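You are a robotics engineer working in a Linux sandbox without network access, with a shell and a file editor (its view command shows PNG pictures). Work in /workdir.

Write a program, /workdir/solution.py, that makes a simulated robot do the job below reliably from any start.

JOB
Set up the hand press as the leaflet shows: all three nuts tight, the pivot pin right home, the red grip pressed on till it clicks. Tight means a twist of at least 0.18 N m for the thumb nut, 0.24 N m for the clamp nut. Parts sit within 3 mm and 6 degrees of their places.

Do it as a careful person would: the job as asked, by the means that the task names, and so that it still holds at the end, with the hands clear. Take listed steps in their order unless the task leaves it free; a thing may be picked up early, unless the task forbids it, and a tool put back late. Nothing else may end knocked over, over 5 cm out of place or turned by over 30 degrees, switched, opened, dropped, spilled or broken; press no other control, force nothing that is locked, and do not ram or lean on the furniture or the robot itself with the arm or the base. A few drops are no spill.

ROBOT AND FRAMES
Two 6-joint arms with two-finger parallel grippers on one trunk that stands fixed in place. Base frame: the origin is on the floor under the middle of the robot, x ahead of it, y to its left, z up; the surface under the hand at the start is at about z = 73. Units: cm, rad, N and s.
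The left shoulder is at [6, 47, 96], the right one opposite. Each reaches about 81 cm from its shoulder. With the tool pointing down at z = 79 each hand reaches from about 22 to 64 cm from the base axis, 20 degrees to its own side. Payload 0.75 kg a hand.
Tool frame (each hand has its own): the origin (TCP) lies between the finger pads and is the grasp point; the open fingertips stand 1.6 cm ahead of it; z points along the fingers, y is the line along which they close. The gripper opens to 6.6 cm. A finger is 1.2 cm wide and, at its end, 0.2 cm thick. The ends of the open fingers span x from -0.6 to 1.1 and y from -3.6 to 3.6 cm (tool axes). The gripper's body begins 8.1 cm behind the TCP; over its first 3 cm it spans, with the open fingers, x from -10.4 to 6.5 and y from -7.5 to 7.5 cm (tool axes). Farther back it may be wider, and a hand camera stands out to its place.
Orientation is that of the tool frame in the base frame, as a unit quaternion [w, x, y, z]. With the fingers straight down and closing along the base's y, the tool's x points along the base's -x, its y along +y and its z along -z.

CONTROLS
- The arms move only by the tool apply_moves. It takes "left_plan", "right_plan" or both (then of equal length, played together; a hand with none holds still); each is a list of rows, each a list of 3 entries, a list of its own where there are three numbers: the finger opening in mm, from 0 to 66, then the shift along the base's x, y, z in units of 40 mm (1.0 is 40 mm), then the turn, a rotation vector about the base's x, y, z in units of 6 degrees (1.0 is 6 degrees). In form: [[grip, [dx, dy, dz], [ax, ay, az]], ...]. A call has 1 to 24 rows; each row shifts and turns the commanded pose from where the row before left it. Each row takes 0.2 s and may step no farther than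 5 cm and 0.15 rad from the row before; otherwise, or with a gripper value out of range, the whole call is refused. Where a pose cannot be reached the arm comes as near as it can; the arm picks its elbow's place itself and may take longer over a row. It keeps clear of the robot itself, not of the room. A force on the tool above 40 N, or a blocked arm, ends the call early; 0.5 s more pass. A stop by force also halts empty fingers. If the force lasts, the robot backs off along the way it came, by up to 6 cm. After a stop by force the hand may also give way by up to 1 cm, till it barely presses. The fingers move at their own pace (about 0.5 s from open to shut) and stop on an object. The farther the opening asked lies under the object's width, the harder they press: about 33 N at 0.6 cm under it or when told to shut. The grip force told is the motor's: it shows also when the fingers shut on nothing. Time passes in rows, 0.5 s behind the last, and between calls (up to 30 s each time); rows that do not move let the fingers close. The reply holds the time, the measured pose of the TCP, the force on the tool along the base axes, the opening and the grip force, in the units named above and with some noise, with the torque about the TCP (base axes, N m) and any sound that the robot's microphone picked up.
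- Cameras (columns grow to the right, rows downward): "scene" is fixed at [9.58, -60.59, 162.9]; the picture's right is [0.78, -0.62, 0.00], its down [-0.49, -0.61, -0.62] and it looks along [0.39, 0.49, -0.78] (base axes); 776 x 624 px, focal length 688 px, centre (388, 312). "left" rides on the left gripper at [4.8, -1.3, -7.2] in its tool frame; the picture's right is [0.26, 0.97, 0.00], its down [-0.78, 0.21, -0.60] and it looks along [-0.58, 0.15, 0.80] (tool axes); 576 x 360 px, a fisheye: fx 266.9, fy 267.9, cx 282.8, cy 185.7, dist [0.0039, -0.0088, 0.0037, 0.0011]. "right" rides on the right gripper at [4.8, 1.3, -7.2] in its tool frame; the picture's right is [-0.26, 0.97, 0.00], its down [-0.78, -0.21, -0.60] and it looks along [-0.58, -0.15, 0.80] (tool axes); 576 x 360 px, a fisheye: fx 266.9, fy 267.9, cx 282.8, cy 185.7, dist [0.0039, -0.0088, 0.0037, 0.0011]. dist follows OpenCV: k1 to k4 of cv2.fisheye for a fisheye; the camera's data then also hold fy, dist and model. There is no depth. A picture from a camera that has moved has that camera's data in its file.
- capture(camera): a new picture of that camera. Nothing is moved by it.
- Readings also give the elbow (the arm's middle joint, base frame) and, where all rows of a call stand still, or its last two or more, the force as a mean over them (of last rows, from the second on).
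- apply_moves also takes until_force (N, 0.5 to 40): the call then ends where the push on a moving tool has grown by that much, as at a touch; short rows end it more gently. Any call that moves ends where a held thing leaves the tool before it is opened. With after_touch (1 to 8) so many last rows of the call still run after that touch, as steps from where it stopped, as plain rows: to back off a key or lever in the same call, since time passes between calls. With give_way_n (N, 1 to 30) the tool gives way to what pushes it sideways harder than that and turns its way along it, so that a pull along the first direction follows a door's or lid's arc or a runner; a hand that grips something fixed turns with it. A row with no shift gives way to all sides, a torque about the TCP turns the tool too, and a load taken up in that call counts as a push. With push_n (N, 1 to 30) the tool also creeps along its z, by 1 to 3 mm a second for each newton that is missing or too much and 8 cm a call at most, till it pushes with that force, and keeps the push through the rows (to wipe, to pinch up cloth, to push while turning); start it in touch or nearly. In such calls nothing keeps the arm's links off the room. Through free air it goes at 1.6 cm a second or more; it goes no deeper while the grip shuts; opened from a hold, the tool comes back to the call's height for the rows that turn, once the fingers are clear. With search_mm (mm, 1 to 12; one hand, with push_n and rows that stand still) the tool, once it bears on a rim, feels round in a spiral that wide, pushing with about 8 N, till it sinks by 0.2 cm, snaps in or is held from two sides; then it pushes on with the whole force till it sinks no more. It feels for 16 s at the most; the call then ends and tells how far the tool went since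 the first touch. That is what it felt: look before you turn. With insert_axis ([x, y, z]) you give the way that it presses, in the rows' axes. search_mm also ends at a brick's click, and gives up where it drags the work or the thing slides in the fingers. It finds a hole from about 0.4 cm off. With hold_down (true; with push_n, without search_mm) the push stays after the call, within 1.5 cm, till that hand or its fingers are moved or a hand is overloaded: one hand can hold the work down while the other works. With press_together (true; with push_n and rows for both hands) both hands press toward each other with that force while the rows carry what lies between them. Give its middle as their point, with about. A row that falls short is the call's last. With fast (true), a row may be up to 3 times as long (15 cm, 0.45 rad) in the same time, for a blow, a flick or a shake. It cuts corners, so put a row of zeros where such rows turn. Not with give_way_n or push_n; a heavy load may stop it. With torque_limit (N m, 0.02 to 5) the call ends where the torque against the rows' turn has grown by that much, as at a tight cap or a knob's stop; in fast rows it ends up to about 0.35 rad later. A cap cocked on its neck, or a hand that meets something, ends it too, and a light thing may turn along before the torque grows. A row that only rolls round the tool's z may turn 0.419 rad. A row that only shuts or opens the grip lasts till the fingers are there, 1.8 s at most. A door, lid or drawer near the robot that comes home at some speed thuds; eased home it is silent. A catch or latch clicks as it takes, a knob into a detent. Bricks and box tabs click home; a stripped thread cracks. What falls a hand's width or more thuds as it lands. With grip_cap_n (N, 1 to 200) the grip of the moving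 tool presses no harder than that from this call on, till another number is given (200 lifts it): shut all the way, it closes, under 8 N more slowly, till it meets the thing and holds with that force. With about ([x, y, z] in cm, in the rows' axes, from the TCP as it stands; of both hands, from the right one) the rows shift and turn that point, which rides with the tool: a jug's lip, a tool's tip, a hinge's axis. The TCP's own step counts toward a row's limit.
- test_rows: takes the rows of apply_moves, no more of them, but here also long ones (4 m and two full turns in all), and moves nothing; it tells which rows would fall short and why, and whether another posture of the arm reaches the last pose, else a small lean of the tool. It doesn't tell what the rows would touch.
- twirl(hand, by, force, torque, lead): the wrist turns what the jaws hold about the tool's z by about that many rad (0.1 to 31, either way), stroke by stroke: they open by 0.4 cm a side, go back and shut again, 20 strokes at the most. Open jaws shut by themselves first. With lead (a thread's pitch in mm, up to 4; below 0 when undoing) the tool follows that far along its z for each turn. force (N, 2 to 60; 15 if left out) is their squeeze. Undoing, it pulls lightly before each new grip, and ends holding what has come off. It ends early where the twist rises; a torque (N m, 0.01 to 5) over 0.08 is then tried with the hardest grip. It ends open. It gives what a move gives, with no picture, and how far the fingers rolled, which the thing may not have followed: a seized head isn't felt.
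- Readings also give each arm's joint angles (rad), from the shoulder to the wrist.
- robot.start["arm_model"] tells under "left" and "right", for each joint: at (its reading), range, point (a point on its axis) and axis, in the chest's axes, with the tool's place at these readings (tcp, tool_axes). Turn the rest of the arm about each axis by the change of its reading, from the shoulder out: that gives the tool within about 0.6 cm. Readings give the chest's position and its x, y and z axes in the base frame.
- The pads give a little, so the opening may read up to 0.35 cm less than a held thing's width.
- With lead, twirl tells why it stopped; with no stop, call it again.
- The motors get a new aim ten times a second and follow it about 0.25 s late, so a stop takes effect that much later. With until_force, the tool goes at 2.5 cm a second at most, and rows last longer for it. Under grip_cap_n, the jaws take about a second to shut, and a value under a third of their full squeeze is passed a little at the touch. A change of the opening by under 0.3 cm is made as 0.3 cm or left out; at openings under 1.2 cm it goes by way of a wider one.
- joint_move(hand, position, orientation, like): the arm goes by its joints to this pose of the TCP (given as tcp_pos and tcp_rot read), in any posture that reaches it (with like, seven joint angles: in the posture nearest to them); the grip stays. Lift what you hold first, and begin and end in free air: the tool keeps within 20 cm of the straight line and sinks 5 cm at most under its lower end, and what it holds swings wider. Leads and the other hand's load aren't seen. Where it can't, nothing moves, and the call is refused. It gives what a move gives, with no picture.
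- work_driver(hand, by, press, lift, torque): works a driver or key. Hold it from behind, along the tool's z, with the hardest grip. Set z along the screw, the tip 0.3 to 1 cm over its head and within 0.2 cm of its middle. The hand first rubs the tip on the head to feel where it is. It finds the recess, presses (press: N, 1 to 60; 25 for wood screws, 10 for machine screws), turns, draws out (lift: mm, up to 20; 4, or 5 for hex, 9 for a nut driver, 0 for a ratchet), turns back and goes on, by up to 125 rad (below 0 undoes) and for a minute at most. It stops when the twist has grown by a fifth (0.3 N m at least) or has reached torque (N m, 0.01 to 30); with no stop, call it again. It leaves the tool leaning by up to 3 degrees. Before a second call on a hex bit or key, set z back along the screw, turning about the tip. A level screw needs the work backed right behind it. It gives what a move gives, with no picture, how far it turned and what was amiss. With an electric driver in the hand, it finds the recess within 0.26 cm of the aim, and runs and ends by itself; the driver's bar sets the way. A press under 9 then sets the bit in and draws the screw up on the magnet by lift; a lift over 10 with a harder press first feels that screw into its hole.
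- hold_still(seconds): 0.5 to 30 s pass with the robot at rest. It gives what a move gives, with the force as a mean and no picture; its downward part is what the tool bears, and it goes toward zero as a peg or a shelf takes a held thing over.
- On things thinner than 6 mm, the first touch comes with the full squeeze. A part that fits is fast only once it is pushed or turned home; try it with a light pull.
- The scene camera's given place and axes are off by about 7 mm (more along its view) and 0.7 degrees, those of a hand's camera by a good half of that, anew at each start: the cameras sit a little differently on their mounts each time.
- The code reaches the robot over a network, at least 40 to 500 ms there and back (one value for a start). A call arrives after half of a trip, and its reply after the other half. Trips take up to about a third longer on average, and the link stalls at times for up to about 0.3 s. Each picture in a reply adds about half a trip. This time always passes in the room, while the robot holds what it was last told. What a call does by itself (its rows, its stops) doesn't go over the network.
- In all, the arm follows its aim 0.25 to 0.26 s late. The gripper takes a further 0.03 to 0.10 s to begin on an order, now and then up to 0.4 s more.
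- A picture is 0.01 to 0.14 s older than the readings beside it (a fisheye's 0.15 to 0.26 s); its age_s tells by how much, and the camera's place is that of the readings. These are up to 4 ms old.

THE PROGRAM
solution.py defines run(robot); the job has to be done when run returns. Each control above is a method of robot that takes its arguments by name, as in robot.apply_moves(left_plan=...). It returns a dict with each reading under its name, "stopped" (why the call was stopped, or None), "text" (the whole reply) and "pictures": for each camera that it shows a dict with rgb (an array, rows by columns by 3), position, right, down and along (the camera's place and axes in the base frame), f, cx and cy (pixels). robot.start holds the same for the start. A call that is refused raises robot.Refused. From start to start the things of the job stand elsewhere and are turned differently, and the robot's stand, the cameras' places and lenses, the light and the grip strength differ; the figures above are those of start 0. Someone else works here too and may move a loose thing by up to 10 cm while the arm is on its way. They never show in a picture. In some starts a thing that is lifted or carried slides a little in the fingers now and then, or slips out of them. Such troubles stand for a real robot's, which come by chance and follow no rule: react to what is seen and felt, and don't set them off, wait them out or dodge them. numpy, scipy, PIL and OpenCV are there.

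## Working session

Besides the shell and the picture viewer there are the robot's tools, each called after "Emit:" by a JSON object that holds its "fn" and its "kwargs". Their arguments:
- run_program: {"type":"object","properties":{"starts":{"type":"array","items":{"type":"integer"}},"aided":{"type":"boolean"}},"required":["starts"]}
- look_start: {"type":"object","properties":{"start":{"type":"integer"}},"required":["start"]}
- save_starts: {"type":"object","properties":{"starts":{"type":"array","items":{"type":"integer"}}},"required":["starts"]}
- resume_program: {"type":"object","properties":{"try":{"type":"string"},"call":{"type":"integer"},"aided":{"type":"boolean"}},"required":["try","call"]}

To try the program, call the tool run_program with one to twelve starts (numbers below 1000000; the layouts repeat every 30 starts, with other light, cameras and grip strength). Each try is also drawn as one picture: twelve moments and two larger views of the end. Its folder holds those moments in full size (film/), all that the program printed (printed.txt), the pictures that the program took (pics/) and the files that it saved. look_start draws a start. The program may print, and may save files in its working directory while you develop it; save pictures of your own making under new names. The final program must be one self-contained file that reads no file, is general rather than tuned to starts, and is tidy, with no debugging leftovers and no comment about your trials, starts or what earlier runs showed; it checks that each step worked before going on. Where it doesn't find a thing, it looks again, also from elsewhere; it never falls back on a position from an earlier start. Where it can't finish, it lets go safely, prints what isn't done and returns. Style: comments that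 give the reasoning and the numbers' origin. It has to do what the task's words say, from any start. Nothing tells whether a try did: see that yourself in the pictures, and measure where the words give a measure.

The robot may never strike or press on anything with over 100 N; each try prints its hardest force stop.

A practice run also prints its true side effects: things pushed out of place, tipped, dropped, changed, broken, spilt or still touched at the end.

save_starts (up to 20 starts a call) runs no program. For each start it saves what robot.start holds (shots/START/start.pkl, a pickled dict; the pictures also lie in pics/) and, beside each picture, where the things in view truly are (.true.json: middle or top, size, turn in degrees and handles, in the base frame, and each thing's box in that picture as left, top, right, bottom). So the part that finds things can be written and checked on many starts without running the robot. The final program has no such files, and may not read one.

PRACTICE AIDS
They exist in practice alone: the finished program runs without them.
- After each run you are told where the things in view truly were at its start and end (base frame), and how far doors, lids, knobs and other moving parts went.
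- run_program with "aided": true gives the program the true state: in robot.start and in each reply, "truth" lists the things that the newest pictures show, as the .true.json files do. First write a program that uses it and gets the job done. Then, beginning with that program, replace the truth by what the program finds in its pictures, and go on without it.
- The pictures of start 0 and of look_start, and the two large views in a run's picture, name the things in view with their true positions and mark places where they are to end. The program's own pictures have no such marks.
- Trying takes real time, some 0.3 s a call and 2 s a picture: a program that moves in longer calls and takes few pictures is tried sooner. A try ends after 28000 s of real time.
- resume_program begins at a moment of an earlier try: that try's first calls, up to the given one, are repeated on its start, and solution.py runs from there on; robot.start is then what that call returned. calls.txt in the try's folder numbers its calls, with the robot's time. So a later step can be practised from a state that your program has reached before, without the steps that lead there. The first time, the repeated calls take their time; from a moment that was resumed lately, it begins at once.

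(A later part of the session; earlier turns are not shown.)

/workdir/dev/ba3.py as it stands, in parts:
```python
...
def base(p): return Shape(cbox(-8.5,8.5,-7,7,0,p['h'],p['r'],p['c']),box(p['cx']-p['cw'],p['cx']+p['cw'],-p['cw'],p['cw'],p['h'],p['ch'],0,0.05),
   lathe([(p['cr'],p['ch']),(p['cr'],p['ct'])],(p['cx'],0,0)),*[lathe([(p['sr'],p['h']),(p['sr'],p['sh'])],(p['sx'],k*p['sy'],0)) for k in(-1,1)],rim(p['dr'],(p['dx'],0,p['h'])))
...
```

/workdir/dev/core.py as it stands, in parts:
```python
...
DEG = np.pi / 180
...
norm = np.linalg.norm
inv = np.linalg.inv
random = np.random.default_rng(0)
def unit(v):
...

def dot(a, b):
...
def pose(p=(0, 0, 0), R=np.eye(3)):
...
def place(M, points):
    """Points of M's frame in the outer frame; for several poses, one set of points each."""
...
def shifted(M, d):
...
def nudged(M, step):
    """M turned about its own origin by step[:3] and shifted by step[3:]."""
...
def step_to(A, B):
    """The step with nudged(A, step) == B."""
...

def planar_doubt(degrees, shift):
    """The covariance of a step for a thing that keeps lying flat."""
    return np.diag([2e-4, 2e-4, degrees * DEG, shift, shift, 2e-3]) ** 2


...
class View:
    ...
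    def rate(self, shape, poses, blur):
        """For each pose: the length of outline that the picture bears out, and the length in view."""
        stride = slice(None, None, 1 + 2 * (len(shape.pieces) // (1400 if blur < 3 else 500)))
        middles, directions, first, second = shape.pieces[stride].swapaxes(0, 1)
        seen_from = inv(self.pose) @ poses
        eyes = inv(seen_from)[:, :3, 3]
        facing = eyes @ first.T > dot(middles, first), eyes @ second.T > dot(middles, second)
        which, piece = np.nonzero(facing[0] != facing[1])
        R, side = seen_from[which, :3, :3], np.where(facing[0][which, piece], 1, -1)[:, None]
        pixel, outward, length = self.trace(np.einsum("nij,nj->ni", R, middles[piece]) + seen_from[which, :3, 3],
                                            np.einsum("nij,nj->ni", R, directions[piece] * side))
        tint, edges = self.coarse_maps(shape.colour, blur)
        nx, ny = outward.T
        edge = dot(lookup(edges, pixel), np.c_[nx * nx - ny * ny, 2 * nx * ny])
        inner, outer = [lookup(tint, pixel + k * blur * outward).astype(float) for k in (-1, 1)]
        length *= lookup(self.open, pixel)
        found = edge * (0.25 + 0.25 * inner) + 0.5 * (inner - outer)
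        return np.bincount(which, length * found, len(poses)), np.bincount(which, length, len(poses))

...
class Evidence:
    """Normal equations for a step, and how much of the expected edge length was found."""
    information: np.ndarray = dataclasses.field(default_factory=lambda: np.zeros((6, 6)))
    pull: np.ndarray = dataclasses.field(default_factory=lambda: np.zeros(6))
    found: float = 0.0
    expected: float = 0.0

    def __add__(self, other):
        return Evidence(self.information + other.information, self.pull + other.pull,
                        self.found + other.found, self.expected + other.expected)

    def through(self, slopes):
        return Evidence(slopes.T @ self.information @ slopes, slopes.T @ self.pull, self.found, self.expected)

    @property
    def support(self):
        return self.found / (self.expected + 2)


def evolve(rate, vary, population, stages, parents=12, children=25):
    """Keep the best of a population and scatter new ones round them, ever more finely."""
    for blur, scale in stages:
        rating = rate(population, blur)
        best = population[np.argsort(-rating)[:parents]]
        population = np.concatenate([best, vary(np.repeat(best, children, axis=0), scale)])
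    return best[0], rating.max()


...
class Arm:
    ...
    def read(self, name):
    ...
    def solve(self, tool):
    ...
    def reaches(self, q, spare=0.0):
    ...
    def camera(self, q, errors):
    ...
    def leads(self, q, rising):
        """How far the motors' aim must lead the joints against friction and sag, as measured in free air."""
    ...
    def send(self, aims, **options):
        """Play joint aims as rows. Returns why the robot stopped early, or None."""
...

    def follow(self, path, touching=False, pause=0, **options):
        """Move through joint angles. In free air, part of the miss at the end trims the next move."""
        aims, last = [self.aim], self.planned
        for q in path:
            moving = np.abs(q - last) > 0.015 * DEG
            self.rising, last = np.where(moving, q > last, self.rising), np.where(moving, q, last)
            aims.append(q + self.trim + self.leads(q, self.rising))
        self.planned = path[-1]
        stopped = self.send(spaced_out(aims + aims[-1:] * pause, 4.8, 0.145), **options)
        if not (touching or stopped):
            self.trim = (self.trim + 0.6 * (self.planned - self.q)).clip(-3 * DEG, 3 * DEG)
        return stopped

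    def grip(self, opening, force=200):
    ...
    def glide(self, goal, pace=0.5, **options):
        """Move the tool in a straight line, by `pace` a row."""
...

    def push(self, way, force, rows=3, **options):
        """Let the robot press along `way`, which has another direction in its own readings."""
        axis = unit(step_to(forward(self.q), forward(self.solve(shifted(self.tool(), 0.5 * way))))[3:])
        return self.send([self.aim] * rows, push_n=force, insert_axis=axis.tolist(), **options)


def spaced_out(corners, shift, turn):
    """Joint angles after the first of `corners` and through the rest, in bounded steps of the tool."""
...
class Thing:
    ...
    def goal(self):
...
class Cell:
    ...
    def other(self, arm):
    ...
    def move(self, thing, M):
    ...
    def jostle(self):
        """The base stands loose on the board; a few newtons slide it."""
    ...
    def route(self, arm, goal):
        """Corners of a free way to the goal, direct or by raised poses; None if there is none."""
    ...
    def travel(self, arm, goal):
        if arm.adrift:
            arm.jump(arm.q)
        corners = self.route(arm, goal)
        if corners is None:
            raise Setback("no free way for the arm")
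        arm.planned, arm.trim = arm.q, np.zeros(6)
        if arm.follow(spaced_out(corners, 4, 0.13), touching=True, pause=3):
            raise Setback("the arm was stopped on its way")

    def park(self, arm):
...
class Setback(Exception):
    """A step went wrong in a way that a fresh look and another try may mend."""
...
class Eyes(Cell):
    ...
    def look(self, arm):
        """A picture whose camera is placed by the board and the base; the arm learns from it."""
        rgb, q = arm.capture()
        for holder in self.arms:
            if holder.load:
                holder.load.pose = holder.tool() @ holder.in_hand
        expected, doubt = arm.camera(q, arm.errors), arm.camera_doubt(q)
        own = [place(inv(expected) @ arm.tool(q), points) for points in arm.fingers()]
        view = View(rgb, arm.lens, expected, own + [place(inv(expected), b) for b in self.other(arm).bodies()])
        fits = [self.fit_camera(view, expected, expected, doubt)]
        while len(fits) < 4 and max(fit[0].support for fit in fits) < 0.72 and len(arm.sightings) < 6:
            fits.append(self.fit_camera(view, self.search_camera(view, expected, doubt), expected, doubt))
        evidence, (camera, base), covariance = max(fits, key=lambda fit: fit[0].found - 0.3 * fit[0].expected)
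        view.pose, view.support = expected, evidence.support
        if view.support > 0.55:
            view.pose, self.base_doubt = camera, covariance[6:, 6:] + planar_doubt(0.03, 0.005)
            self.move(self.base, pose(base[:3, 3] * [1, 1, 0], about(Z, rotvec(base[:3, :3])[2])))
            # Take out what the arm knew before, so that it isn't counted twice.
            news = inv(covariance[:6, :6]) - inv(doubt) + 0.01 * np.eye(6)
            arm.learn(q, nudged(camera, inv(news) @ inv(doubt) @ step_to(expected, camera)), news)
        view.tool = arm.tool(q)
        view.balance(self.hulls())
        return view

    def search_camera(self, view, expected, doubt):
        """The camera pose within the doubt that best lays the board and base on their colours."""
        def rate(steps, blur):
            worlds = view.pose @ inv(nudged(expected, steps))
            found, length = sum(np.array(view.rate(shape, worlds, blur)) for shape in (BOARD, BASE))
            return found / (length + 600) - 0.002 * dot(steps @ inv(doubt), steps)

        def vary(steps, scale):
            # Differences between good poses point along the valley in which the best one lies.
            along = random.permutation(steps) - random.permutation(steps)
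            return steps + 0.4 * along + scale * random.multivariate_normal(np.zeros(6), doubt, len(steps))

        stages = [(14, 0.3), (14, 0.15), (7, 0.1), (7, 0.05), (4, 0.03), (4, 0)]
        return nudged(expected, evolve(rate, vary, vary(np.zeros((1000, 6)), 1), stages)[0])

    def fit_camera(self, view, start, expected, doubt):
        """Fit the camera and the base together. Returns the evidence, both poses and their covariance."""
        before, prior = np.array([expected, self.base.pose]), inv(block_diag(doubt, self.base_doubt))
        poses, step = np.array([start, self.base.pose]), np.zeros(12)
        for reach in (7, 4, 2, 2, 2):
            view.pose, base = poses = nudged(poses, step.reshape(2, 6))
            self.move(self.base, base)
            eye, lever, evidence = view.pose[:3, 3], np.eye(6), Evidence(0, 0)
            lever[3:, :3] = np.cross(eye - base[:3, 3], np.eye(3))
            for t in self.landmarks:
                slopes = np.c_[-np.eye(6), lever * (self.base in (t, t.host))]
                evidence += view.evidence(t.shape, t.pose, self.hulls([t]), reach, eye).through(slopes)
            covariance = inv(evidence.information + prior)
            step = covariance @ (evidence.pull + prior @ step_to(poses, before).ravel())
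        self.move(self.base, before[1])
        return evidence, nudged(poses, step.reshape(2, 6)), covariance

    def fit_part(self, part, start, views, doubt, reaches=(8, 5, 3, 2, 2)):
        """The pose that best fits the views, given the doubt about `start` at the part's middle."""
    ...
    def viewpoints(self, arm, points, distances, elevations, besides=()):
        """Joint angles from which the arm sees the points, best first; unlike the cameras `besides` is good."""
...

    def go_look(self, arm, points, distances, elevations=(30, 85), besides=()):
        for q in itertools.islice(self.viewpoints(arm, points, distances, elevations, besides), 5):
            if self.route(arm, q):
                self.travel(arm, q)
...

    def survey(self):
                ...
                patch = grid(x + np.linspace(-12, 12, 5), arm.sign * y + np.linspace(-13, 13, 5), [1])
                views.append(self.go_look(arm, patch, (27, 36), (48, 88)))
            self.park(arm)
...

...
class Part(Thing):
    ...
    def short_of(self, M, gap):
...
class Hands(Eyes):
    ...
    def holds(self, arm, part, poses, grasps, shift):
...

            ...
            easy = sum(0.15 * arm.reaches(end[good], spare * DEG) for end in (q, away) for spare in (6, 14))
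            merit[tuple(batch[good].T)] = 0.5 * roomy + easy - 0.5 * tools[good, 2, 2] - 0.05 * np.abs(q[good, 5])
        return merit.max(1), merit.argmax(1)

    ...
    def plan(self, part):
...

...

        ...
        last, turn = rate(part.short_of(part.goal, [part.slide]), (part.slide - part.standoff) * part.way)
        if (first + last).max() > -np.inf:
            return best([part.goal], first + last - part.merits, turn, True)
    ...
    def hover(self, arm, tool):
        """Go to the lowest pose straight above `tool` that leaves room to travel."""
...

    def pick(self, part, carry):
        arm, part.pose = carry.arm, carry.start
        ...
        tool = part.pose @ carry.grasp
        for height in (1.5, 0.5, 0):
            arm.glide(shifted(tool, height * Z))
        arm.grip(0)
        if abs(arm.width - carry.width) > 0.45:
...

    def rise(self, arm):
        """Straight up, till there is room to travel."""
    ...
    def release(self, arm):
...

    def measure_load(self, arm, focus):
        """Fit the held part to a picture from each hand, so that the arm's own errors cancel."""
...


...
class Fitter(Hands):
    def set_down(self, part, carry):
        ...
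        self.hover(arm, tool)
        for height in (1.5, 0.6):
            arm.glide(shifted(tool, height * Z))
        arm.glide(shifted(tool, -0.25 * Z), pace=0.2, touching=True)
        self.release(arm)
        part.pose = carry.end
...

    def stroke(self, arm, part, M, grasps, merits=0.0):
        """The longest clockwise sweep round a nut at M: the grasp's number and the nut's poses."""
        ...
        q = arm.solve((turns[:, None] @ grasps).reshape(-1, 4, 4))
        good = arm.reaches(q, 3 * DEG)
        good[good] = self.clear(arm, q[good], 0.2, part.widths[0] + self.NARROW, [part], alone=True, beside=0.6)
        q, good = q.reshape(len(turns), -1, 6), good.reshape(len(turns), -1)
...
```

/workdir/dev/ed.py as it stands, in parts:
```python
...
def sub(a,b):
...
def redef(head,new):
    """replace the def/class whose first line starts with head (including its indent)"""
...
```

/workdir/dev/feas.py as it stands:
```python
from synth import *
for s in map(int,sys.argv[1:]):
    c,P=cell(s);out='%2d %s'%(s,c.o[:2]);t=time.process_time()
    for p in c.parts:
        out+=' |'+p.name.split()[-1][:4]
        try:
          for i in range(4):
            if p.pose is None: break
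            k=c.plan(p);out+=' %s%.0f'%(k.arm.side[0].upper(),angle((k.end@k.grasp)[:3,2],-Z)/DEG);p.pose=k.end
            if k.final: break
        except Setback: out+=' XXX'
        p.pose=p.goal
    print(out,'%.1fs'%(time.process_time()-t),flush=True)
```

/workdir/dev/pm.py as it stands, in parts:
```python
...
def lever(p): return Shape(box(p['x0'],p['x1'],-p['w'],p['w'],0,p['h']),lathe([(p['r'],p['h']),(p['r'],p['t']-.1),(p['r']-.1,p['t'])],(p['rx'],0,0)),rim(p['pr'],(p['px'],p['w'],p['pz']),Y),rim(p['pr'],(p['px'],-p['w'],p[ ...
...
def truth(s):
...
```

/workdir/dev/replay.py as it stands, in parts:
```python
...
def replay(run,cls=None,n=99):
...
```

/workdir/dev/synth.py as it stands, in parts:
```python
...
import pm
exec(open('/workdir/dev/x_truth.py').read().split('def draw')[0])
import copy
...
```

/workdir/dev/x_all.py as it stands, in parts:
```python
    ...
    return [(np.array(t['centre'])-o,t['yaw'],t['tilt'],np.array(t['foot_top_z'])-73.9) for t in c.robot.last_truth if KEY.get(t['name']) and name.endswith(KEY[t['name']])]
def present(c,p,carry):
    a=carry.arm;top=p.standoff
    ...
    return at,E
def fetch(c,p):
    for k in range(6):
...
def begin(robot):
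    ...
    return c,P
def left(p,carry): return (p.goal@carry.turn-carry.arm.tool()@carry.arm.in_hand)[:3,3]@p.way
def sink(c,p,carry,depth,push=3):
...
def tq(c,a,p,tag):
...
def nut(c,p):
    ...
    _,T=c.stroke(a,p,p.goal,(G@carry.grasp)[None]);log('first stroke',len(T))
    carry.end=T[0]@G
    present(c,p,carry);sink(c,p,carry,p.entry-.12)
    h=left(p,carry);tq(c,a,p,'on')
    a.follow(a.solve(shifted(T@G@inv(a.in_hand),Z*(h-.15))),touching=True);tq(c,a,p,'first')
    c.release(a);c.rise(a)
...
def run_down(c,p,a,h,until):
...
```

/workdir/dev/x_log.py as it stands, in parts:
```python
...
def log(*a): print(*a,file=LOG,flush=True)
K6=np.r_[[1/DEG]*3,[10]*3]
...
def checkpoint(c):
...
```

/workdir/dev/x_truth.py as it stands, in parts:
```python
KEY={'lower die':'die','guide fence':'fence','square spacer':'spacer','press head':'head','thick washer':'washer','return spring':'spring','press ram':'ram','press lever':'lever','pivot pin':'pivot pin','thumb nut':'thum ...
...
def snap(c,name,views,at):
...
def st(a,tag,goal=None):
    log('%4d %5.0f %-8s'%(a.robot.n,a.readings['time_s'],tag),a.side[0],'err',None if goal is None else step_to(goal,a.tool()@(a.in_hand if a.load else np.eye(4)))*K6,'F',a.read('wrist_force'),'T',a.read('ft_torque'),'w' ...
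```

```bash
cd /workdir && ./lg runs/023*/log.txt | cut -c1-170
```

```text
155 turn0 t6 -0.05 Tz 0.15 Fz 0.4 lag6 -0.01 w 2.35 off [-1.32 -0.24 -2.62] [(-0.1, -0.1, 8.6, -91.0), (-1.5, -5.0, 4.0, 128.0)]
161 turn1 t6 0.06 Tz 0.07 Fz 3.8 lag6 0.12 w 2.42 off [0.31 -0.95 -0.7] [(-0.1, -0.1, 8.6, -91.0), (-1.6, -5.1, 3.9, -7.0)]
167 turn2 t6 0.00 Tz 0.06 Fz 2.2 lag6 -0.32 w 2.42 off [-0.24 -0.68 -0.89] [(-0.1, 0.0, 8.6, -91.0), (-1.5, -5.0, 3.9, -139.0)]
173 turn3 t6 0.02 Tz 0.05 Fz 2.8 lag6 0.28 w 2.34 off [0.17 -0.92 -0.8] [(-0.1, -0.1, 8.6, -91.0), (-1.6, -5.0, 3.8, 89.0)]
178 s1 t6 -0.05 Tz 0.18 Fz -7.1 lag6 0.44 w 2.42 off [-0.67 -0.75 -1.89] [(-0.1, -0.1, 8.6, -91.0), (-1.6, -5.0, 3.8, 77.0)]
179 s3 t6 -0.19 Tz 0.29 Fz -6.6 lag6 1.35 w 2.42 off [-0.73 -0.8 -1.91] [(-0.1, -0.1, 8.6, -91.0), (-1.6, -5.0, 3.8, 65.0)]
180 s5 t6 -0.18 Tz 0.3 Fz -7.1 lag6 1.14 w 2.43 off [-0.58 -0.72 -1.45] [(-0.1, -0.1, 8.6, -91.0), (-1.6, -5.0, 3.8, 60.0)]
181 s7 t6 -0.02 Tz 0.11 Fz -7.1 lag6 1.32 w 2.38 off [-0.51 -0.82 -1.29] [(-0.1, -0.1, 8.6, -91.0), (-1.6, -5.0, 3.8, 60.0)]
182 s9 t6 -0.31 Tz 0.45 Fz -7.5 lag6 2.62 w 2.35 off [-0.02 -0.1 -1.37] [(-0.1, -0.1, 8.6, -91.0), (-1.6, -5.0, 3.8, 57.0)]
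183 s11 t6 -0.32 Tz 0.26 Fz -7.6 lag6 1.02 w 2.42 off [-0.1 0.06 -1.04] [(-0.1, -0.1, 8.6, -91.0), (-1.6, -5.0, 3.8, 53.0)]
184 s13 t6 -0.09 Tz 0.15 Fz 3.2 lag6 0.43 w 2.42 off [-0.18 -0.33 -1.08] [(-0.1, -0.1, 8.6, -91.0), (-1.6, -5.0, 3.8, 53.0)]
185 s15 t6 -0.11 Tz 0.2 Fz 3.2 lag6 0.74 w 2.34 off [1.32 -0.02 -0.77] [(-0.1, -0.1, 8.6, -91.0), (-1.6, -5.0, 3.8, 53.0)]
186 s17 t6 -0.30 Tz 0.44 Fz 3.0 lag6 0.98 w 2.4 off [0.76 -0.21 -0.76] [(-0.1, -0.1, 8.6, -91.0), (-1.6, -5.0, 3.8, 52.0)]
187 s19 t6 -0.13 Tz 0.22 Fz 2.3 lag6 0.36 w 2.43 off [0.47 -0.61 -0.75] [(-0.1, -0.1, 8.6, -91.0), (-1.6, -5.0, 3.8, 52.0)]
188 s21 t6 -0.07 Tz 0.18 Fz 0.7 lag6 0.54 w 2.35 off [0.78 -1.01 -0.59] [(-0.1, -0.1, 8.6, -91.0), (-1.6, -5.0, 3.8, 52.0)]
193 s1 t6 -0.20 Tz 0.28 Fz -6.9 lag6 1.16 w 2.43 off [-0.52 0.07 -0.09] [(-0.1, 0.0, 8.6, -91.0), (-1.6, -5.0, 3.8, 52.0)]
194 s3 t6 -0.11 Tz 0.26 Fz -5.5 lag6 0.91 w 2.35 off [-0.63 0.15 -0.06] [(-0.1, 0.0, 8.6, -91.0), (-1.6, -5.0, 3.8, 52.0)]
195 s5 t6 -0.29 Tz 0.41 Fz -5.8 lag6 1.80 w 2.4 off [-0.5 0.4 0.06] [(-0.1, 0.0, 8.6, -91.0), (-1.6, -5.0, 3.8, 52.0)]
196 s7 t6 -0.12 Tz 0.24 Fz -6.4 lag6 1.01 w 2.43 off [-0.33 0.05 0.28] [(-0.1, 0.0, 8.6, -91.0), (-1.6, -5.0, 3.8, 52.0)]
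197 s9 t6 -0.13 Tz 0.25 Fz -5.8 lag6 1.23 w 2.35 off [-0.45 -0.32 0.3] [(-0.1, 0.0, 8.6, -91.0), (-1.6, -5.0, 3.8, 52.0)]
198 s11 t6 -0.30 Tz 0.38 Fz -5.7 lag6 2.19 w 2.4 off [-0.42 -0.36 0.35] [(-0.1, 0.0, 8.6, -91.0), (-1.6, -5.0, 3.8, 52.0)]
199 s13 t6 -0.10 Tz 0.14 Fz 4.9 lag6 0.05 w 2.43 off [-0.62 -0.66 0.55] [(-0.1, 0.0, 8.6, -91.0), (-1.6, -5.0, 3.8, 51.0)]
200 s15 t6 -0.09 Tz 0.19 Fz 3.1 lag6 0.51 w 2.35 off [0.04 -0.44 0.63] [(-0.1, 0.0, 8.6, -91.0), (-1.6, -5.0, 3.8, 51.0)]
201 s17 t6 -0.29 Tz 0.4 Fz 3.9 lag6 0.71 w 2.4 off [-0.05 -0.39 0.54] [(-0.1, 0.0, 8.6, -91.0), (-1.6, -5.0, 3.8, 51.0)]
202 s19 t6 -0.08 Tz -0.04 Fz 2.8 lag6 0.22 w 2.42 off [-0.6 -0.44 0.55] [(-0.1, 0.0, 8.6, -91.0), (-1.6, -5.0, 3.8, 51.0)]
203 s21 t6 -0.10 Tz 0.2 Fz 3.2 lag6 0.32 w 2.35 off [-0.75 -0.5 0.51] [(-0.1, 0.0, 8.6, -91.0), (-1.6, -5.0, 3.8, 51.0)]
208 s1 t6 -0.25 Tz 0.34 Fz -6.7 lag6 1.17 w 2.43 off [-1. 0.77 -1.08] [(-0.1, 0.0, 8.6, -91.0), (-1.6, -5.0, 3.8, 51.0)]
209 s3 t6 -0.04 Tz 0.2 Fz -6.3 lag6 0.70 w 2.35 off [-0.64 0.75 -0.57] [(-0.1, 0.0, 8.6, -91.0), (-1.6, -5.0, 3.8, 51.0)]
210 s5 t6 -0.27 Tz 0.41 Fz -6.5 lag6 2.21 w 2.4 off [-0.62 0.3 -0.45] [(-0.1, 0.0, 8.6, -91.0), (-1.6, -5.0, 3.8, 51.0)]
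211 s7 t6 -0.15 Tz 0.25 Fz -6.7 lag6 1.30 w 2.43 off [-0.22 0.21 -0.36] [(-0.1, 0.0, 8.6, -91.0), (-1.6, -5.0, 3.8, 51.0)]
212 s9 t6 -0.08 Tz 0.17 Fz -5.5 lag6 0.45 w 2.35 off [-0.54 -0.32 -0.49] [(-0.1, 0.0, 8.6, -91.0), (-1.6, -5.0, 3.8, 51.0)]
213 s11 t6 -0.31 Tz 0.4 Fz -6.0 lag6 2.01 w 2.38 off [-0.42 -0.35 -0.25] [(-0.1, 0.0, 8.6, -91.0), (-1.6, -5.0, 3.8, 51.0)]
214 s13 t6 -0.10 Tz 0.15 Fz 3.3 lag6 0.15 w 2.43 off [-0.73 -0.35 -0.35] [(-0.1, 0.0, 8.6, -91.0), (-1.6, -5.0, 3.8, 50.0)]
215 s15 t6 -0.04 Tz 0.1 Fz 2.7 lag6 -0.21 w 2.35 off [0.76 -0.05 -0.25] [(-0.1, 0.0, 8.6, -91.0), (-1.6, -5.0, 3.8, 50.0)]
216 s17 t6 -0.24 Tz 0.36 Fz 3.2 lag6 1.20 w 2.38 off [0.37 -0.34 0.03] [(-0.1, 0.0, 8.6, -91.0), (-1.6, -5.0, 3.8, 50.0)]
217 s19 t6 -0.15 Tz 0.25 Fz 2.7 lag6 0.75 w 2.43 off [0.48 -0.62 0.06] [(-0.1, 0.0, 8.6, -91.0), (-1.6, -5.0, 3.8, 50.0)]
218 s21 t6 -0.04 Tz 0.12 Fz 1.8 lag6 0.18 w 2.35 off [0.66 -0.89 0.12] [(-0.1, 0.0, 8.6, -91.0), (-1.6, -5.0, 3.8, 50.0)]
```

```bash
cd /workdir
./py - <<'E'
from ed import *
sub('''def planar_doubt(''','''def lever(offset):
    """The matrix that restates a step about a point as one about the point `offset` from it."""
    return np.block([[np.eye(3), np.zeros((3, 3))], [np.cross(offset, np.eye(3)), np.eye(3)]])


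def planar_doubt(''')
sub('def lever(offset)','def carried_over(offset)')
sub('''            eye, lever, evidence = view.pose[:3, 3], np.eye(6), Evidence(0, 0)
            lever[3:, :3] = np.cross(eye - base[:3, 3], np.eye(3))
''','''            eye, evidence = view.pose[:3, 3], Evidence(0, 0)
''')
sub('lever * (self.base in','carried_over(eye - base[:3, 3]) * (self.base in')
redef('    def follow(','''
    def follow(self, path, touching=False, rest=False):
        """Move through joint angles. In free air, part of the miss at the end trims the next move.

        A joint creeps on toward the middle of its friction band; `rest` ends there, so that it stays.
        """
        aims, last = [self.aim], self.planned
        for q in path:
            moving = np.abs(q - last) > 0.015 * DEG
            self.rising, last = np.where(moving, q > last, self.rising), np.where(moving, q, last)
            aims.append(q + self.trim + self.leads(q, self.rising))
        self.planned = path[-1]
        if rest:
            self.rising = np.full(6, 0.5)
            aims += [aims[-1]] * 2 + [self.planned + self.trim + self.leads(self.planned, self.rising)] * 2
        stopped = self.send(spaced_out(aims, 4.8, 0.145))
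        if not (touching or stopped):
            self.trim = (self.trim + 0.6 * (self.planned - self.q)).clip(-3 * DEG, 3 * DEG)
        return stopped
''')
sub('touching=True, pause=3)','touching=True, rest=True)')
sub('''    def push(self, way''','''    def settle(self, goal, way, tolerance):
        """Creep up to the goal from behind, as seen along `way`; what counts is the load's front end.

        Within about 1.5 mm the hand doesn't answer its aim, and then it moves in jerks, so the aim
        is shifted in small steps until the readings agree.
        """
        front = self.in_hand if self.load else np.eye(4)
        for _ in range(16):
            turn, shift = step_to(self.tool() @ front, goal @ front).reshape(2, 3)
            ahead, askew = shift @ way, norm(turn) > 0.45 * DEG + tolerance / 20
            aside = shift - ahead * way
            if norm(aside) < tolerance and ahead < 0.08 and not askew:
                break
            shift = unit(aside) * np.clip(0.7 * norm(aside), 0.04, 0.2) * (norm(aside) > 0.7 * tolerance)
            step = np.r_[0.5 * turn * askew, shift + 0.7 * max(ahead, 0) * way]
            self.trim += self.solve(nudged(self.tool(self.planned) @ front, step) @ inv(front)) - self.planned
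            self.follow([self.planned], touching=True)
        # From here on, moves count from where the hand really is.
        reached = self.solve(shifted(goal, ((self.tool() - goal)[:3, 3] @ way) * way))
        self.planned, self.trim = reached, self.trim + self.planned - reached

    def push(self, way''')
redef('    def search_camera(','''
    def search_camera(self, view, expected, doubt):
        """The camera pose within the doubt that best lays the board and base on their colours."""
        def rate(steps, blur):
            worlds = view.pose @ inv(nudged(expected, steps))
            found, length = sum(view.rate(t.shape, worlds @ t.pose, blur) for t in (self.board, self.base))
            return found / (length + 600)

        return nudged(expected, evolve(rate, doubt, 1000, (14, 14, 7, 7, 4, 4)))

    def search_part(self, part, start, views, doubt):
        """The pose within the doubt, which is given at the part's middle, whose outlines show best."""
        def poses(steps):
            return nudged(start @ pose(part.shape.centre), steps) @ pose(-part.shape.centre)

        def rate(steps, blur):
            found, length = sum(view.rate(part.shape, poses(steps), blur) for view in views)
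            return found / (length + 60)

        return poses(evolve(rate, doubt, 600, (7, 4, 4, 2, 2)))
''')
sub('''        return np.bincount(which, length * found, len(poses)), np.bincount(which, length, len(poses))''','''        return np.array([np.bincount(which, length * share, len(poses)) for share in (found, 1)])''')
redef('def evolve(','''
def evolve(rate, doubt, count, blurs):
    """The best rated step within the doubt: keep the best few and scatter new ones round them, ever closer."""
    steps = random.multivariate_normal(np.zeros(6), doubt, count)
    for stage, blur in enumerate(blurs):
        best = steps[np.argsort(0.002 * dot(steps @ inv(doubt), steps) - rate(steps, blur))[:12]]
        parents = np.repeat(best, 25, axis=0)
        # Differences between good steps point along the valley in which the best one lies.
        along = random.permutation(parents) - random.permutation(parents)
        scatter = random.multivariate_normal(np.zeros(6), doubt, len(parents)) * 0.3 * 0.55 ** stage
        steps = np.vstack([best, parents + 0.4 * along + scatter])
    return best[0]
''')
sub('''    @property
    def support(self):''','''    @property
    def merit(self):
        return self.found - 0.3 * self.expected

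    @property
    def support(self):''')
sub('key=lambda fit: fit[0].found - 0.3 * fit[0].expected','key=lambda fit: fit[0].merit')
redef('    def go_look(','''
    def face(self, arm, points, distances, elevations=(30, 85), besides=()):
        for q in itertools.islice(self.viewpoints(arm, points, distances, elevations, besides), 5):
            if self.route(arm, q):
                return self.travel(arm, q)
        raise Setback("no place to look from")
''')
sub('''                views.append(self.go_look(arm, patch, (27, 36), (48, 88)))''','''                self.face(arm, patch, (27, 36), (48, 88))
                views.append(self.look(arm))''')
redef('    def measure_load(','''
    def measure_load(self, arm):
        """Fit the held part and its host to a picture from each hand, so that the arm's own errors cancel."""
        part, views = arm.load, [self.look(self.other(arm)), self.look(arm)]
        if part.host in self.parts:
            M, evidence = self.fit_part(part.host, part.host.pose, views, planar_doubt(1, 0.1), (4, 2, 2))
            if evidence.support > 0.45:
                self.move(part.host, M)
        # Between the pads a part can slide, and above all swivel.
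        tool = views[1].tool
        spread = (carried_over(place(part.pose, part.shape.centre) - tool[:3, 3]) @ np.kron(np.eye(2), tool[:3, :3])
                  * [1.5 * DEG, 10 * DEG, 1.5 * DEG, 0.4, 0.15, 0.4])
        doubt = spread @ spread.T
        starts = [part.pose, self.search_part(part, part.pose, views, doubt)]
        fits = [self.fit_part(part, M, views, doubt) for M in starts]
        part.pose, evidence = max(fits, key=lambda fit: fit[1].merit)
        arm.in_hand = inv(tool) @ part.pose
        return views, evidence
''')
sub('''        for height in (1.5, 0.5, 0):
            arm.glide(shifted(tool, height * Z))
        arm.grip(0)''','''        self.lower(arm, tool)
        arm.grip(0)''')
sub('''    def pick(self''','''    def lower(self, arm, tool):
        for height in (2, 1):
            arm.glide(shifted(tool, height * Z))
        arm.settle(shifted(tool, 0.7 * Z), -Z, 0.12)
        arm.glide(tool, pace=0.3, touching=True)

    def pick(self''')
sub('''        for height in (1.5, 0.6):
            arm.glide(shifted(tool, height * Z))
        arm.glide(shifted(tool, -0.25 * Z), pace=0.2, touching=True)
''','''        self.lower(arm, shifted(tool, -0.2 * Z))
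''')
sub('''            merit[tuple(batch[good].T)] = 0.5 * roomy + easy''','''            # With a nearly straight elbow the hand is hard to steer and its force is read falsely.
            easy -= np.interp(np.minimum(q, away)[good, 2], np.array([22, 36, 55]) * DEG, [2, 0.6, 0])
            merit[tuple(batch[good].T)] = 0.5 * roomy + easy''')
sub('''        if (first + last).max() > -np.inf:''','''        last[last < last.max() - 1.0] = -np.inf     # rather a new grip than a poor one
        if (first + last).max() > -np.inf:''')
sub('''    def stroke(self, arm, part, M, grasps, merits=0.0):''','''    def tool_at(self, arm, turn, gap):
        """The tool's pose with its load `gap` short of home, in the given one of its like turns."""
        return arm.load.short_of(arm.load.goal @ turn, gap) @ inv(arm.in_hand)

    def gap(self, arm, turn):
        return (self.tool_at(arm, turn, 0) - arm.tool()) @ np.r_[arm.in_hand[:3, 3], 1] @ np.r_[arm.load.way, 0]

    def enter(self, arm, turn, depth):
        """Line the load up with its place and get it started, by `depth`."""
        part, at = arm.load, functools.partial(self.tool_at, arm, turn)
        self.hover(arm, at(part.standoff))
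        arm.glide(at(part.standoff), rest=True)
        focus = place(part.short_of(part.goal @ turn, part.entry + 0.5), part.shape.points)
        self.face(self.other(arm), focus, (15, 26), (20, 60), [arm.camera(arm.q, arm.errors)])
        for attempt in range(4):
            self.measure_load(arm)
            arm.glide(at(part.entry + 0.8), pace=0.3)
            arm.settle(at(part.entry + 0.25), part.way, 0.035)
            self.jostle()
            for beyond in (depth, depth + 0.25):
                arm.glide(at(part.entry - beyond), pace=0.15, touching=True)
                if self.gap(arm, turn) < part.entry - 0.7 * depth:
                    return
            if attempt:
                arm.push(part.way, 3, search_mm=3)
                if self.gap(arm, turn) < part.entry - 0.7 * depth:
                    return
            arm.glide(at(part.entry + 1.2), rest=True)
        raise Setback(f"the {part.name} won't go in")

    def stroke(self, arm, part, M, grasps, merits=0.0):''')
sub('''        good = arm.reaches(q, 3 * DEG)
''','''        good = arm.reaches(q, 3 * DEG) & (q[:, 2] > 42 * DEG)
''')
E
python3 - <<'E'
s=open('/workdir/dev/x_all.py').read()
i,j=s.index('def present('),s.index('def fetch(');s=s[:i]+'''def wrap(cls,name,after):
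    f=getattr(cls,name)
    def g(self,*a,**k):
        n=self.robot.n;pre={x.side:x.in_hand for x in getattr(self,'arms',[])};r=f(self,*a,**k);after(self,r,n,pre,*a,**k);return r
    setattr(cls,name,g)
def _m(c,r,n,pre,a):
    views,e=r;p=a.load;snap(c,p.name,views,place(p.pose,p.shape.centre))
    log('measured',[v.support for v in views],e.support,step_to(pre[a.side],a.in_hand)*K6,'host',step_to(p.host.goal if p.host.host else np.eye(4),p.host.pose)[2:5]*K6[2:5])
wrap(Hands,'measure_load',_m)
def _s(a,r,n,pre,goal,way,tol):
    if tol<.1 or a.robot.n-n>8: log('settle',a.robot.n-n,'calls',step_to(goal@(a.in_hand if a.load else np.eye(4)),a.tool()@(a.in_hand if a.load else np.eye(4)))*K6,'J3 %.0f'%(a.q[2]/DEG))
wrap(Arm,'settle',_s)
def _g(a,r,n,pre,goal,pace=0,touching=False,rest=False):
    if touching and a.load: st(a,'probe',goal@a.in_hand)
wrap(Arm,'glide',_g)
'''+s[j:]
i,j=s.index('def left('),s.index('def tq(');s=s[:i]+'''def tr(c,p):
    t=min([t for t in c.robot.last_truth if KEY.get(t['name']) and p.name.endswith(KEY[t['name']])] or [None],key=lambda t:t and norm(t['centre']-c.o-p.goal[:3,3]))
    b=c.robot.truth['press base',False]
    if t: log('TRUE',p.name,t['centre']-c.o-place(p.goal,p.shape.centre),t['yaw'],t['tilt'],'base',b['centre']-c.o,b['yaw'],b['tilt'])
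def done(c,p,a):
    c.release(a);p.pose=p.goal;p.fitted=True;c.rise(a);c.look(a);tr(c,p);checkpoint(c)
def plain(c,p,depth=.4,over=.2):
    carry=fetch(c,p);a=carry.arm;turn=inv(p.goal)@carry.end
    c.enter(a,turn,depth);c.park(c.other(a))
    for g in list(np.arange(p.entry-1.5,p.slide+.3,-2))+[p.slide-over]: a.glide(c.tool_at(a,turn,g),pace=.3,touching=True)
    done(c,p,a)
'''+s[j:]
s=s.replace("""    carry.end=T[0]@G
    present(c,p,carry);sink(c,p,carry,p.entry-.12)
    h=left(p,carry);tq(c,a,p,'on')
""","""    T=inv(p.goal)@T;c.enter(a,T[0]@G,.2);c.measure_load(a);log('seen',step_to(p.goal@T[0]@G,p.pose)*K6);c.park(c.other(a))
    h=c.gap(a,T[0]@G);tq(c,a,p,'on');T=p.goal@T
""")
open('/workdir/dev/x_all.py','w').write(s)
s=open('/workdir/dev/x_truth.py').read()
s=s.replace(",'T',a.read('ft_torque'),'w',a.width,a.read('grasp_force'),'lag',(a.aim-a.q)/DEG)",",'w',a.width)")
open('/workdir/dev/x_truth.py','w').write(s)
E
cat > dev/x_nut.py <<'E'
def run(robot):
    c,P=begin(robot)
    try:
        for n in('spacer','head'): plain(c,P[n])
        if c.o[0]<50:
            plain(c,P['washer'])
            p=P['clamp nut'];a,h=nut(c,p);run_down(c,p,a,h,.12)
        else:
            for n in('die','spring','ram','lever'): plain(c,P[n],over=.1 if n in('spring','ram') else .2)
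            p=P['pivot pin'];plain(c,p,.8)
            p=P['red grip'];plain(c,p,.5,-.5)
    except Setback as e: log('SETBACK',e)
E
./build.sh dev/x_log.py dev/x_truth.py dev/x_all.py dev/x_nut.py; ./py feas.py 0 2 3 4;./py - <<'E'
from replay import *
c,V=replay('018_start2',Fitter,4);print([round(v.support,2) for v in V])
E
```

```text
 0 [50.5 -7.5] |fenc R18 |die R6 |spac R48 |nut L30 |nut R6 |head L6 R30 |wash R30 |nut L54 |spri R6 |ram R12 |leve R6 |pin R24 |grip R12 10.0s
 2 [45.5 -7.5] |fenc R42 |die R6 |spac R54 |nut L18 |nut R6 |head L6 R18 |wash R18 |nut L48 |spri R0 |ram R6 |leve R0 |pin R18 |grip R6 13.9s
 3 [55.5 -2.5] |fenc R48 |die R24 |spac L36 R48 |nut L30 |nut R18 |head L60 |wash R48 |nut L54 |spri R24 |ram R30 |leve R48 |pin R48 |grip R30 16.2s
 4 [50.5  2.5] |fenc L36 |die R30 |spac L42 |nut L12 |nut R18 |head L60 |wash L42 |nut L42 |spri R18 |ram R30 |leve R0 R48 |pin R36 |grip R30 6.5s
[np.float64(0.82), np.float64(0.85), np.float64(0.79), np.float64(0.79)]
```

Emit:
{"fn": "run_program", "kwargs": {"starts": [2,4], "aided": true}}

```text
start 2: the program ran to its end; ended at 150 s after 70 calls; force stops 0; side effects: none; picture: runs/024_start2/film.png
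truly, at the start (base frame, cm): lower die middle [42.0, -48.9, 74.2], turned 176.0 degrees; guide fence middle [31.4, -4.1, 74.5], turned 97.0 degrees; square spacer middle [49.3, 10.8, 76.6], turned -13.0 degrees; press head middle [50.4, 25.5, 78.2], turned -157.0 degrees; thick washer middle [29.5, 8.5, 74.9], turned -90.0 degrees; return spring middle [52.6, -17.5, 75.0], turned 82.0 degrees; press ram middle [56.7, -24.3, 78.5], turned -79.0 degrees; press lever middle [48.3, -31.8, 77.6], turned -85.0 degrees; pivot pin middle [29.5, -36.1, 75.5], turned -44.0 degrees; thumb nut middle [44.0, 4.1, 74.5], turned 33.0 degrees; thumb nut middle [42.7, -19.7, 74.5], turned -106.0 degrees; clamp nut middle [34.0, 16.8, 74.9], turned -31.0 degrees; lever grip middle [36.4, -27.0, 77.1], turned -139.0 degrees; press base middle [45.5, -7.5, 82.5], turned -90.0 degrees; press work board middle [40.5, -7.5, 75.4], turned -90.0 degrees
truly, at the end (base frame, cm): lower die middle [42.0, -48.9, 74.2], turned 176.0 degrees; guide fence middle [31.4, -4.1, 74.5], turned 97.0 degrees; square spacer middle [49.3, 10.8, 76.6], turned -13.0 degrees; press head middle [50.4, 25.5, 78.2], turned -157.0 degrees; thick washer middle [29.5, 8.5, 74.9], turned -90.0 degrees; return spring middle [52.6, -17.5, 75.0], turned 82.0 degrees; press ram middle [56.7, -24.3, 78.5], turned -79.0 degrees; press lever middle [48.3, -31.8, 77.6], turned -85.0 degrees; pivot pin middle [29.5, -36.1, 75.5], turned -44.0 degrees; thumb nut middle [44.0, 4.1, 74.5], turned 33.0 degrees; thumb nut middle [42.7, -19.7, 74.5], turned -106.0 degrees; clamp nut middle [34.0, 16.8, 74.9], turned -31.0 degrees; lever grip middle [36.4, -27.0, 77.1], turned -139.0 degrees; leaflet middle [73.6, -35.8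, 86.3], turned -82.0 degrees

start 4: the program ran to its end; ended at 217 s after 133 calls; force stops 0; side effects: none; picture: runs/024_start4/film.png
truly, at the start (base frame, cm): lower die middle [29.1, -30.6, 75.1], turned -149.0 degrees; guide fence middle [31.5, -2.2, 74.5], turned 153.0 degrees; square spacer middle [54.1, 33.1, 76.6], turned 132.0 degrees; press head middle [54.4, 15.8, 78.2], turned -104.0 degrees; thick washer middle [34.5, 18.5, 74.9], turned -90.0 degrees; return spring middle [59.2, -30.1, 75.0], turned 68.0 degrees; press ram middle [50.8, -18.0, 78.5], turned 167.0 degrees; press lever middle [53.3, -21.8, 77.6], turned -85.0 degrees; pivot pin middle [34.5, -26.1, 75.5], turned -44.0 degrees; thumb nut middle [38.5, 13.5, 74.5], turned -73.0 degrees; thumb nut middle [40.4, -9.3, 74.5], turned 56.0 degrees; clamp nut middle [36.0, 36.5, 74.9], turned -154.0 degrees; lever grip middle [45.1, -22.3, 77.1], turned 67.0 degrees; press work board middle [45.5, 2.5, 75.4], turned -90.0 degrees; press base middle [50.5, 2.5, 82.5], turned -90.0 degrees
truly, at the end (base frame, cm): lower die middle [29.1, -30.6, 75.1], turned -149.0 degrees; guide fence middle [31.5, -2.2, 74.5], turned 153.0 degrees; square spacer middle [56.2, 2.3, 78.6], turned 90.0 degrees; press head middle [50.8, 2.4, 85.6], turned -90.0 degrees; thick washer middle [34.5, 18.5, 74.9], turned -90.0 degrees; return spring middle [59.2, -30.1, 75.0], turned 68.0 degrees; press ram middle [50.8, -18.0, 78.5], turned 167.0 degrees; press lever middle [53.4, -21.8, 77.6], turned -85.0 degrees; pivot pin middle [34.5, -26.2, 75.5], turned -36.0 degrees; thumb nut middle [38.5, 13.5, 74.5], turned -73.0 degrees; thumb nut middle [40.4, -9.3, 74.5],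 turned 56.0 degrees; clamp nut middle [36.0, 36.5, 74.9], turned -154.0 degrees; lever grip middle [45.1, -22.3, 77.1], turned 67.0 degrees; press base middle [50.7, 2.4, 82.5], turned -90.0 degrees; press work board middle [45.5, 2.5, 75.4], turned -90.0 degrees; leaflet middle [77.3, -21.8, 86.3], turned -90.0 degrees
```

```bash
cd /workdir && for s in 2 4; do echo "#### $s"; ./lg runs/024_start$s/log.txt | cut -c1-170 | head -90; done
```

```text
#### 2
===== spacer right True 3.2 tilt 60 cpu 0.21
SETBACK the spacer is no longer where it was
===== spacer right True 3.2 tilt 60 cpu 0.14
SETBACK the spacer is no longer where it was
===== spacer right True 3.2 tilt 60 cpu 0.22
SETBACK the spacer is no longer where it was
===== spacer right True 3.2 tilt 60 cpu 0.21
SETBACK the spacer is no longer where it was
===== spacer right True 3.2 tilt 60 cpu 0.12
SETBACK the spacer is no longer where it was
===== spacer right True 3.2 tilt 60 cpu 0.18
SETBACK the spacer is no longer where it was
SETBACK fetch
#### 4
===== spacer left True 3.2 tilt 54 cpu 0.19
 44 87 picked l err None F [7.9 -5.7 -11.] w 3.16
measured [(0.87), (0.70)] 0.76 [0.18 0.11 0.05 0.12 0.11 0.28] host [0.04 -0.08 -0.08]
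settle 16 calls [0.11 0.02 0.12 -0.02 0.39 -3.41] J3 56
 68 118 probe l err [-0.05 -0.12 0.15 -0.04 0.33 2.5] F [-5.6 8.2 0.3] w 3.16
 69 119 probe l err [-0.01 -0.13 0.31 0.07 0.11 3.62] F [-3.6 4.3 0.8] w 3.16
 72 128 probe l err [0.13 -0.37 0.22 -0.04 -0.41 9.13] F [-3.3 1.9 4.5] w 3.16
 73 130 probe l err [0. -0.3 0.29 0.37 -0.59 8.92] F [-4.4 2.7 5.5] w 3.16
 74 132 probe l err [0.08 0.03 0.21 0.66 -0.58 5.64] F [-6.4 6.8 4.3] w 3.16
 75 134 probe l err [0.4 0.08 0.4 0.51 -0.48 2.75] F [-8.3 10.7 2.7] w 3.16
 76 136 probe l err [0.16 -0.38 0.46 1.46 -1.35 9.99] F [-16. 17.1 6.8] w 3.16
 77 138 probe l err [0.24 -0.33 0.45 1.99 -1.86 12.44] F [-15.6 15.8 8.8] w 3.16
 78 140 probe l err [0.18 -0.38 0.22 2.23 -2.2 10.99] F [-16.2 16.1 9.3] w 3.16
TRUE spacer [-0. -0.07 -0.05] 90.0 0 base [0.2 -0.1 8.6] -90.0 0
CHECKPOINT 81
===== head left True 3.6 tilt 60 cpu 0.06
 93 164 picked l err None F [7.8 -6.8 -14.6] w 3.58
measured [(0.87), (0.93)] 0.72 [-0.11 0.75 -0.05 1.61 0.53 0.51] host [-0.33 1.33 -0.76]
settle 16 calls [0.29 0.39 -0.09 -0.19 -0.44 -4.83] J3 69
 116 192 probe l err [0.19 0.4 -0.15 -0.42 -0.51 1.44] F [-5.9 3.5 -2.7] w 3.58
 117 193 probe l err [0.19 0.4 -0.15 -0.32 -0.81 3.75] F [-3.4 2.4 -1.1] w 3.58
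measured [(0.87), (0.87)] 0.75 [-0. -0.21 0.01 -0.46 -0.07 -0.16] host [-0.39 1.05 -0.75]
settle 1 calls [0.28 0.24 -0.05 -0.19 -0.07 -3.4] J3 70
 123 199 probe l err [0.12 0.26 -0.03 -0.92 0.06 1.75] F [8.3 -12.1 -6.3] w 3.58
 124 200 probe l err [0.08 0.27 -0.19 -1.06 -0.18 3.41] F [4.2 -5.9 -7.6] w 3.58
 126 205 probe l err [-0.56 -0.11 -0.06 -0.5 -0.95 12.69] F [3.8 -6.3 -3.5] w 3.58
 127 207 probe l err [-1.13 -0.96 0.04 0.66 -1.24 27.47] F [-2.9 1. 2.6] w 3.58
 128 209 probe l err [-0.96 -0.88 0.04 0.85 -1.42 27.82] F [-4.5 2.2 2.2] w 3.58
 129 211 probe l err [-0.89 -0.96 -0.01 1.27 -1.57 31.97] F [-10.1 8. 6.3] w 3.58
 130 212 probe l err [-0.87 -1. 0.07 1.21 -1.94 26.84] F [-6.8 7.9 1.] w 3.58
TRUE head [0.03 -0.01 -0.1] -90.0 1 base [0.2 -0.1 8.6] -90.0 0
CHECKPOINT 133
SETBACK no hand can get at the die
```

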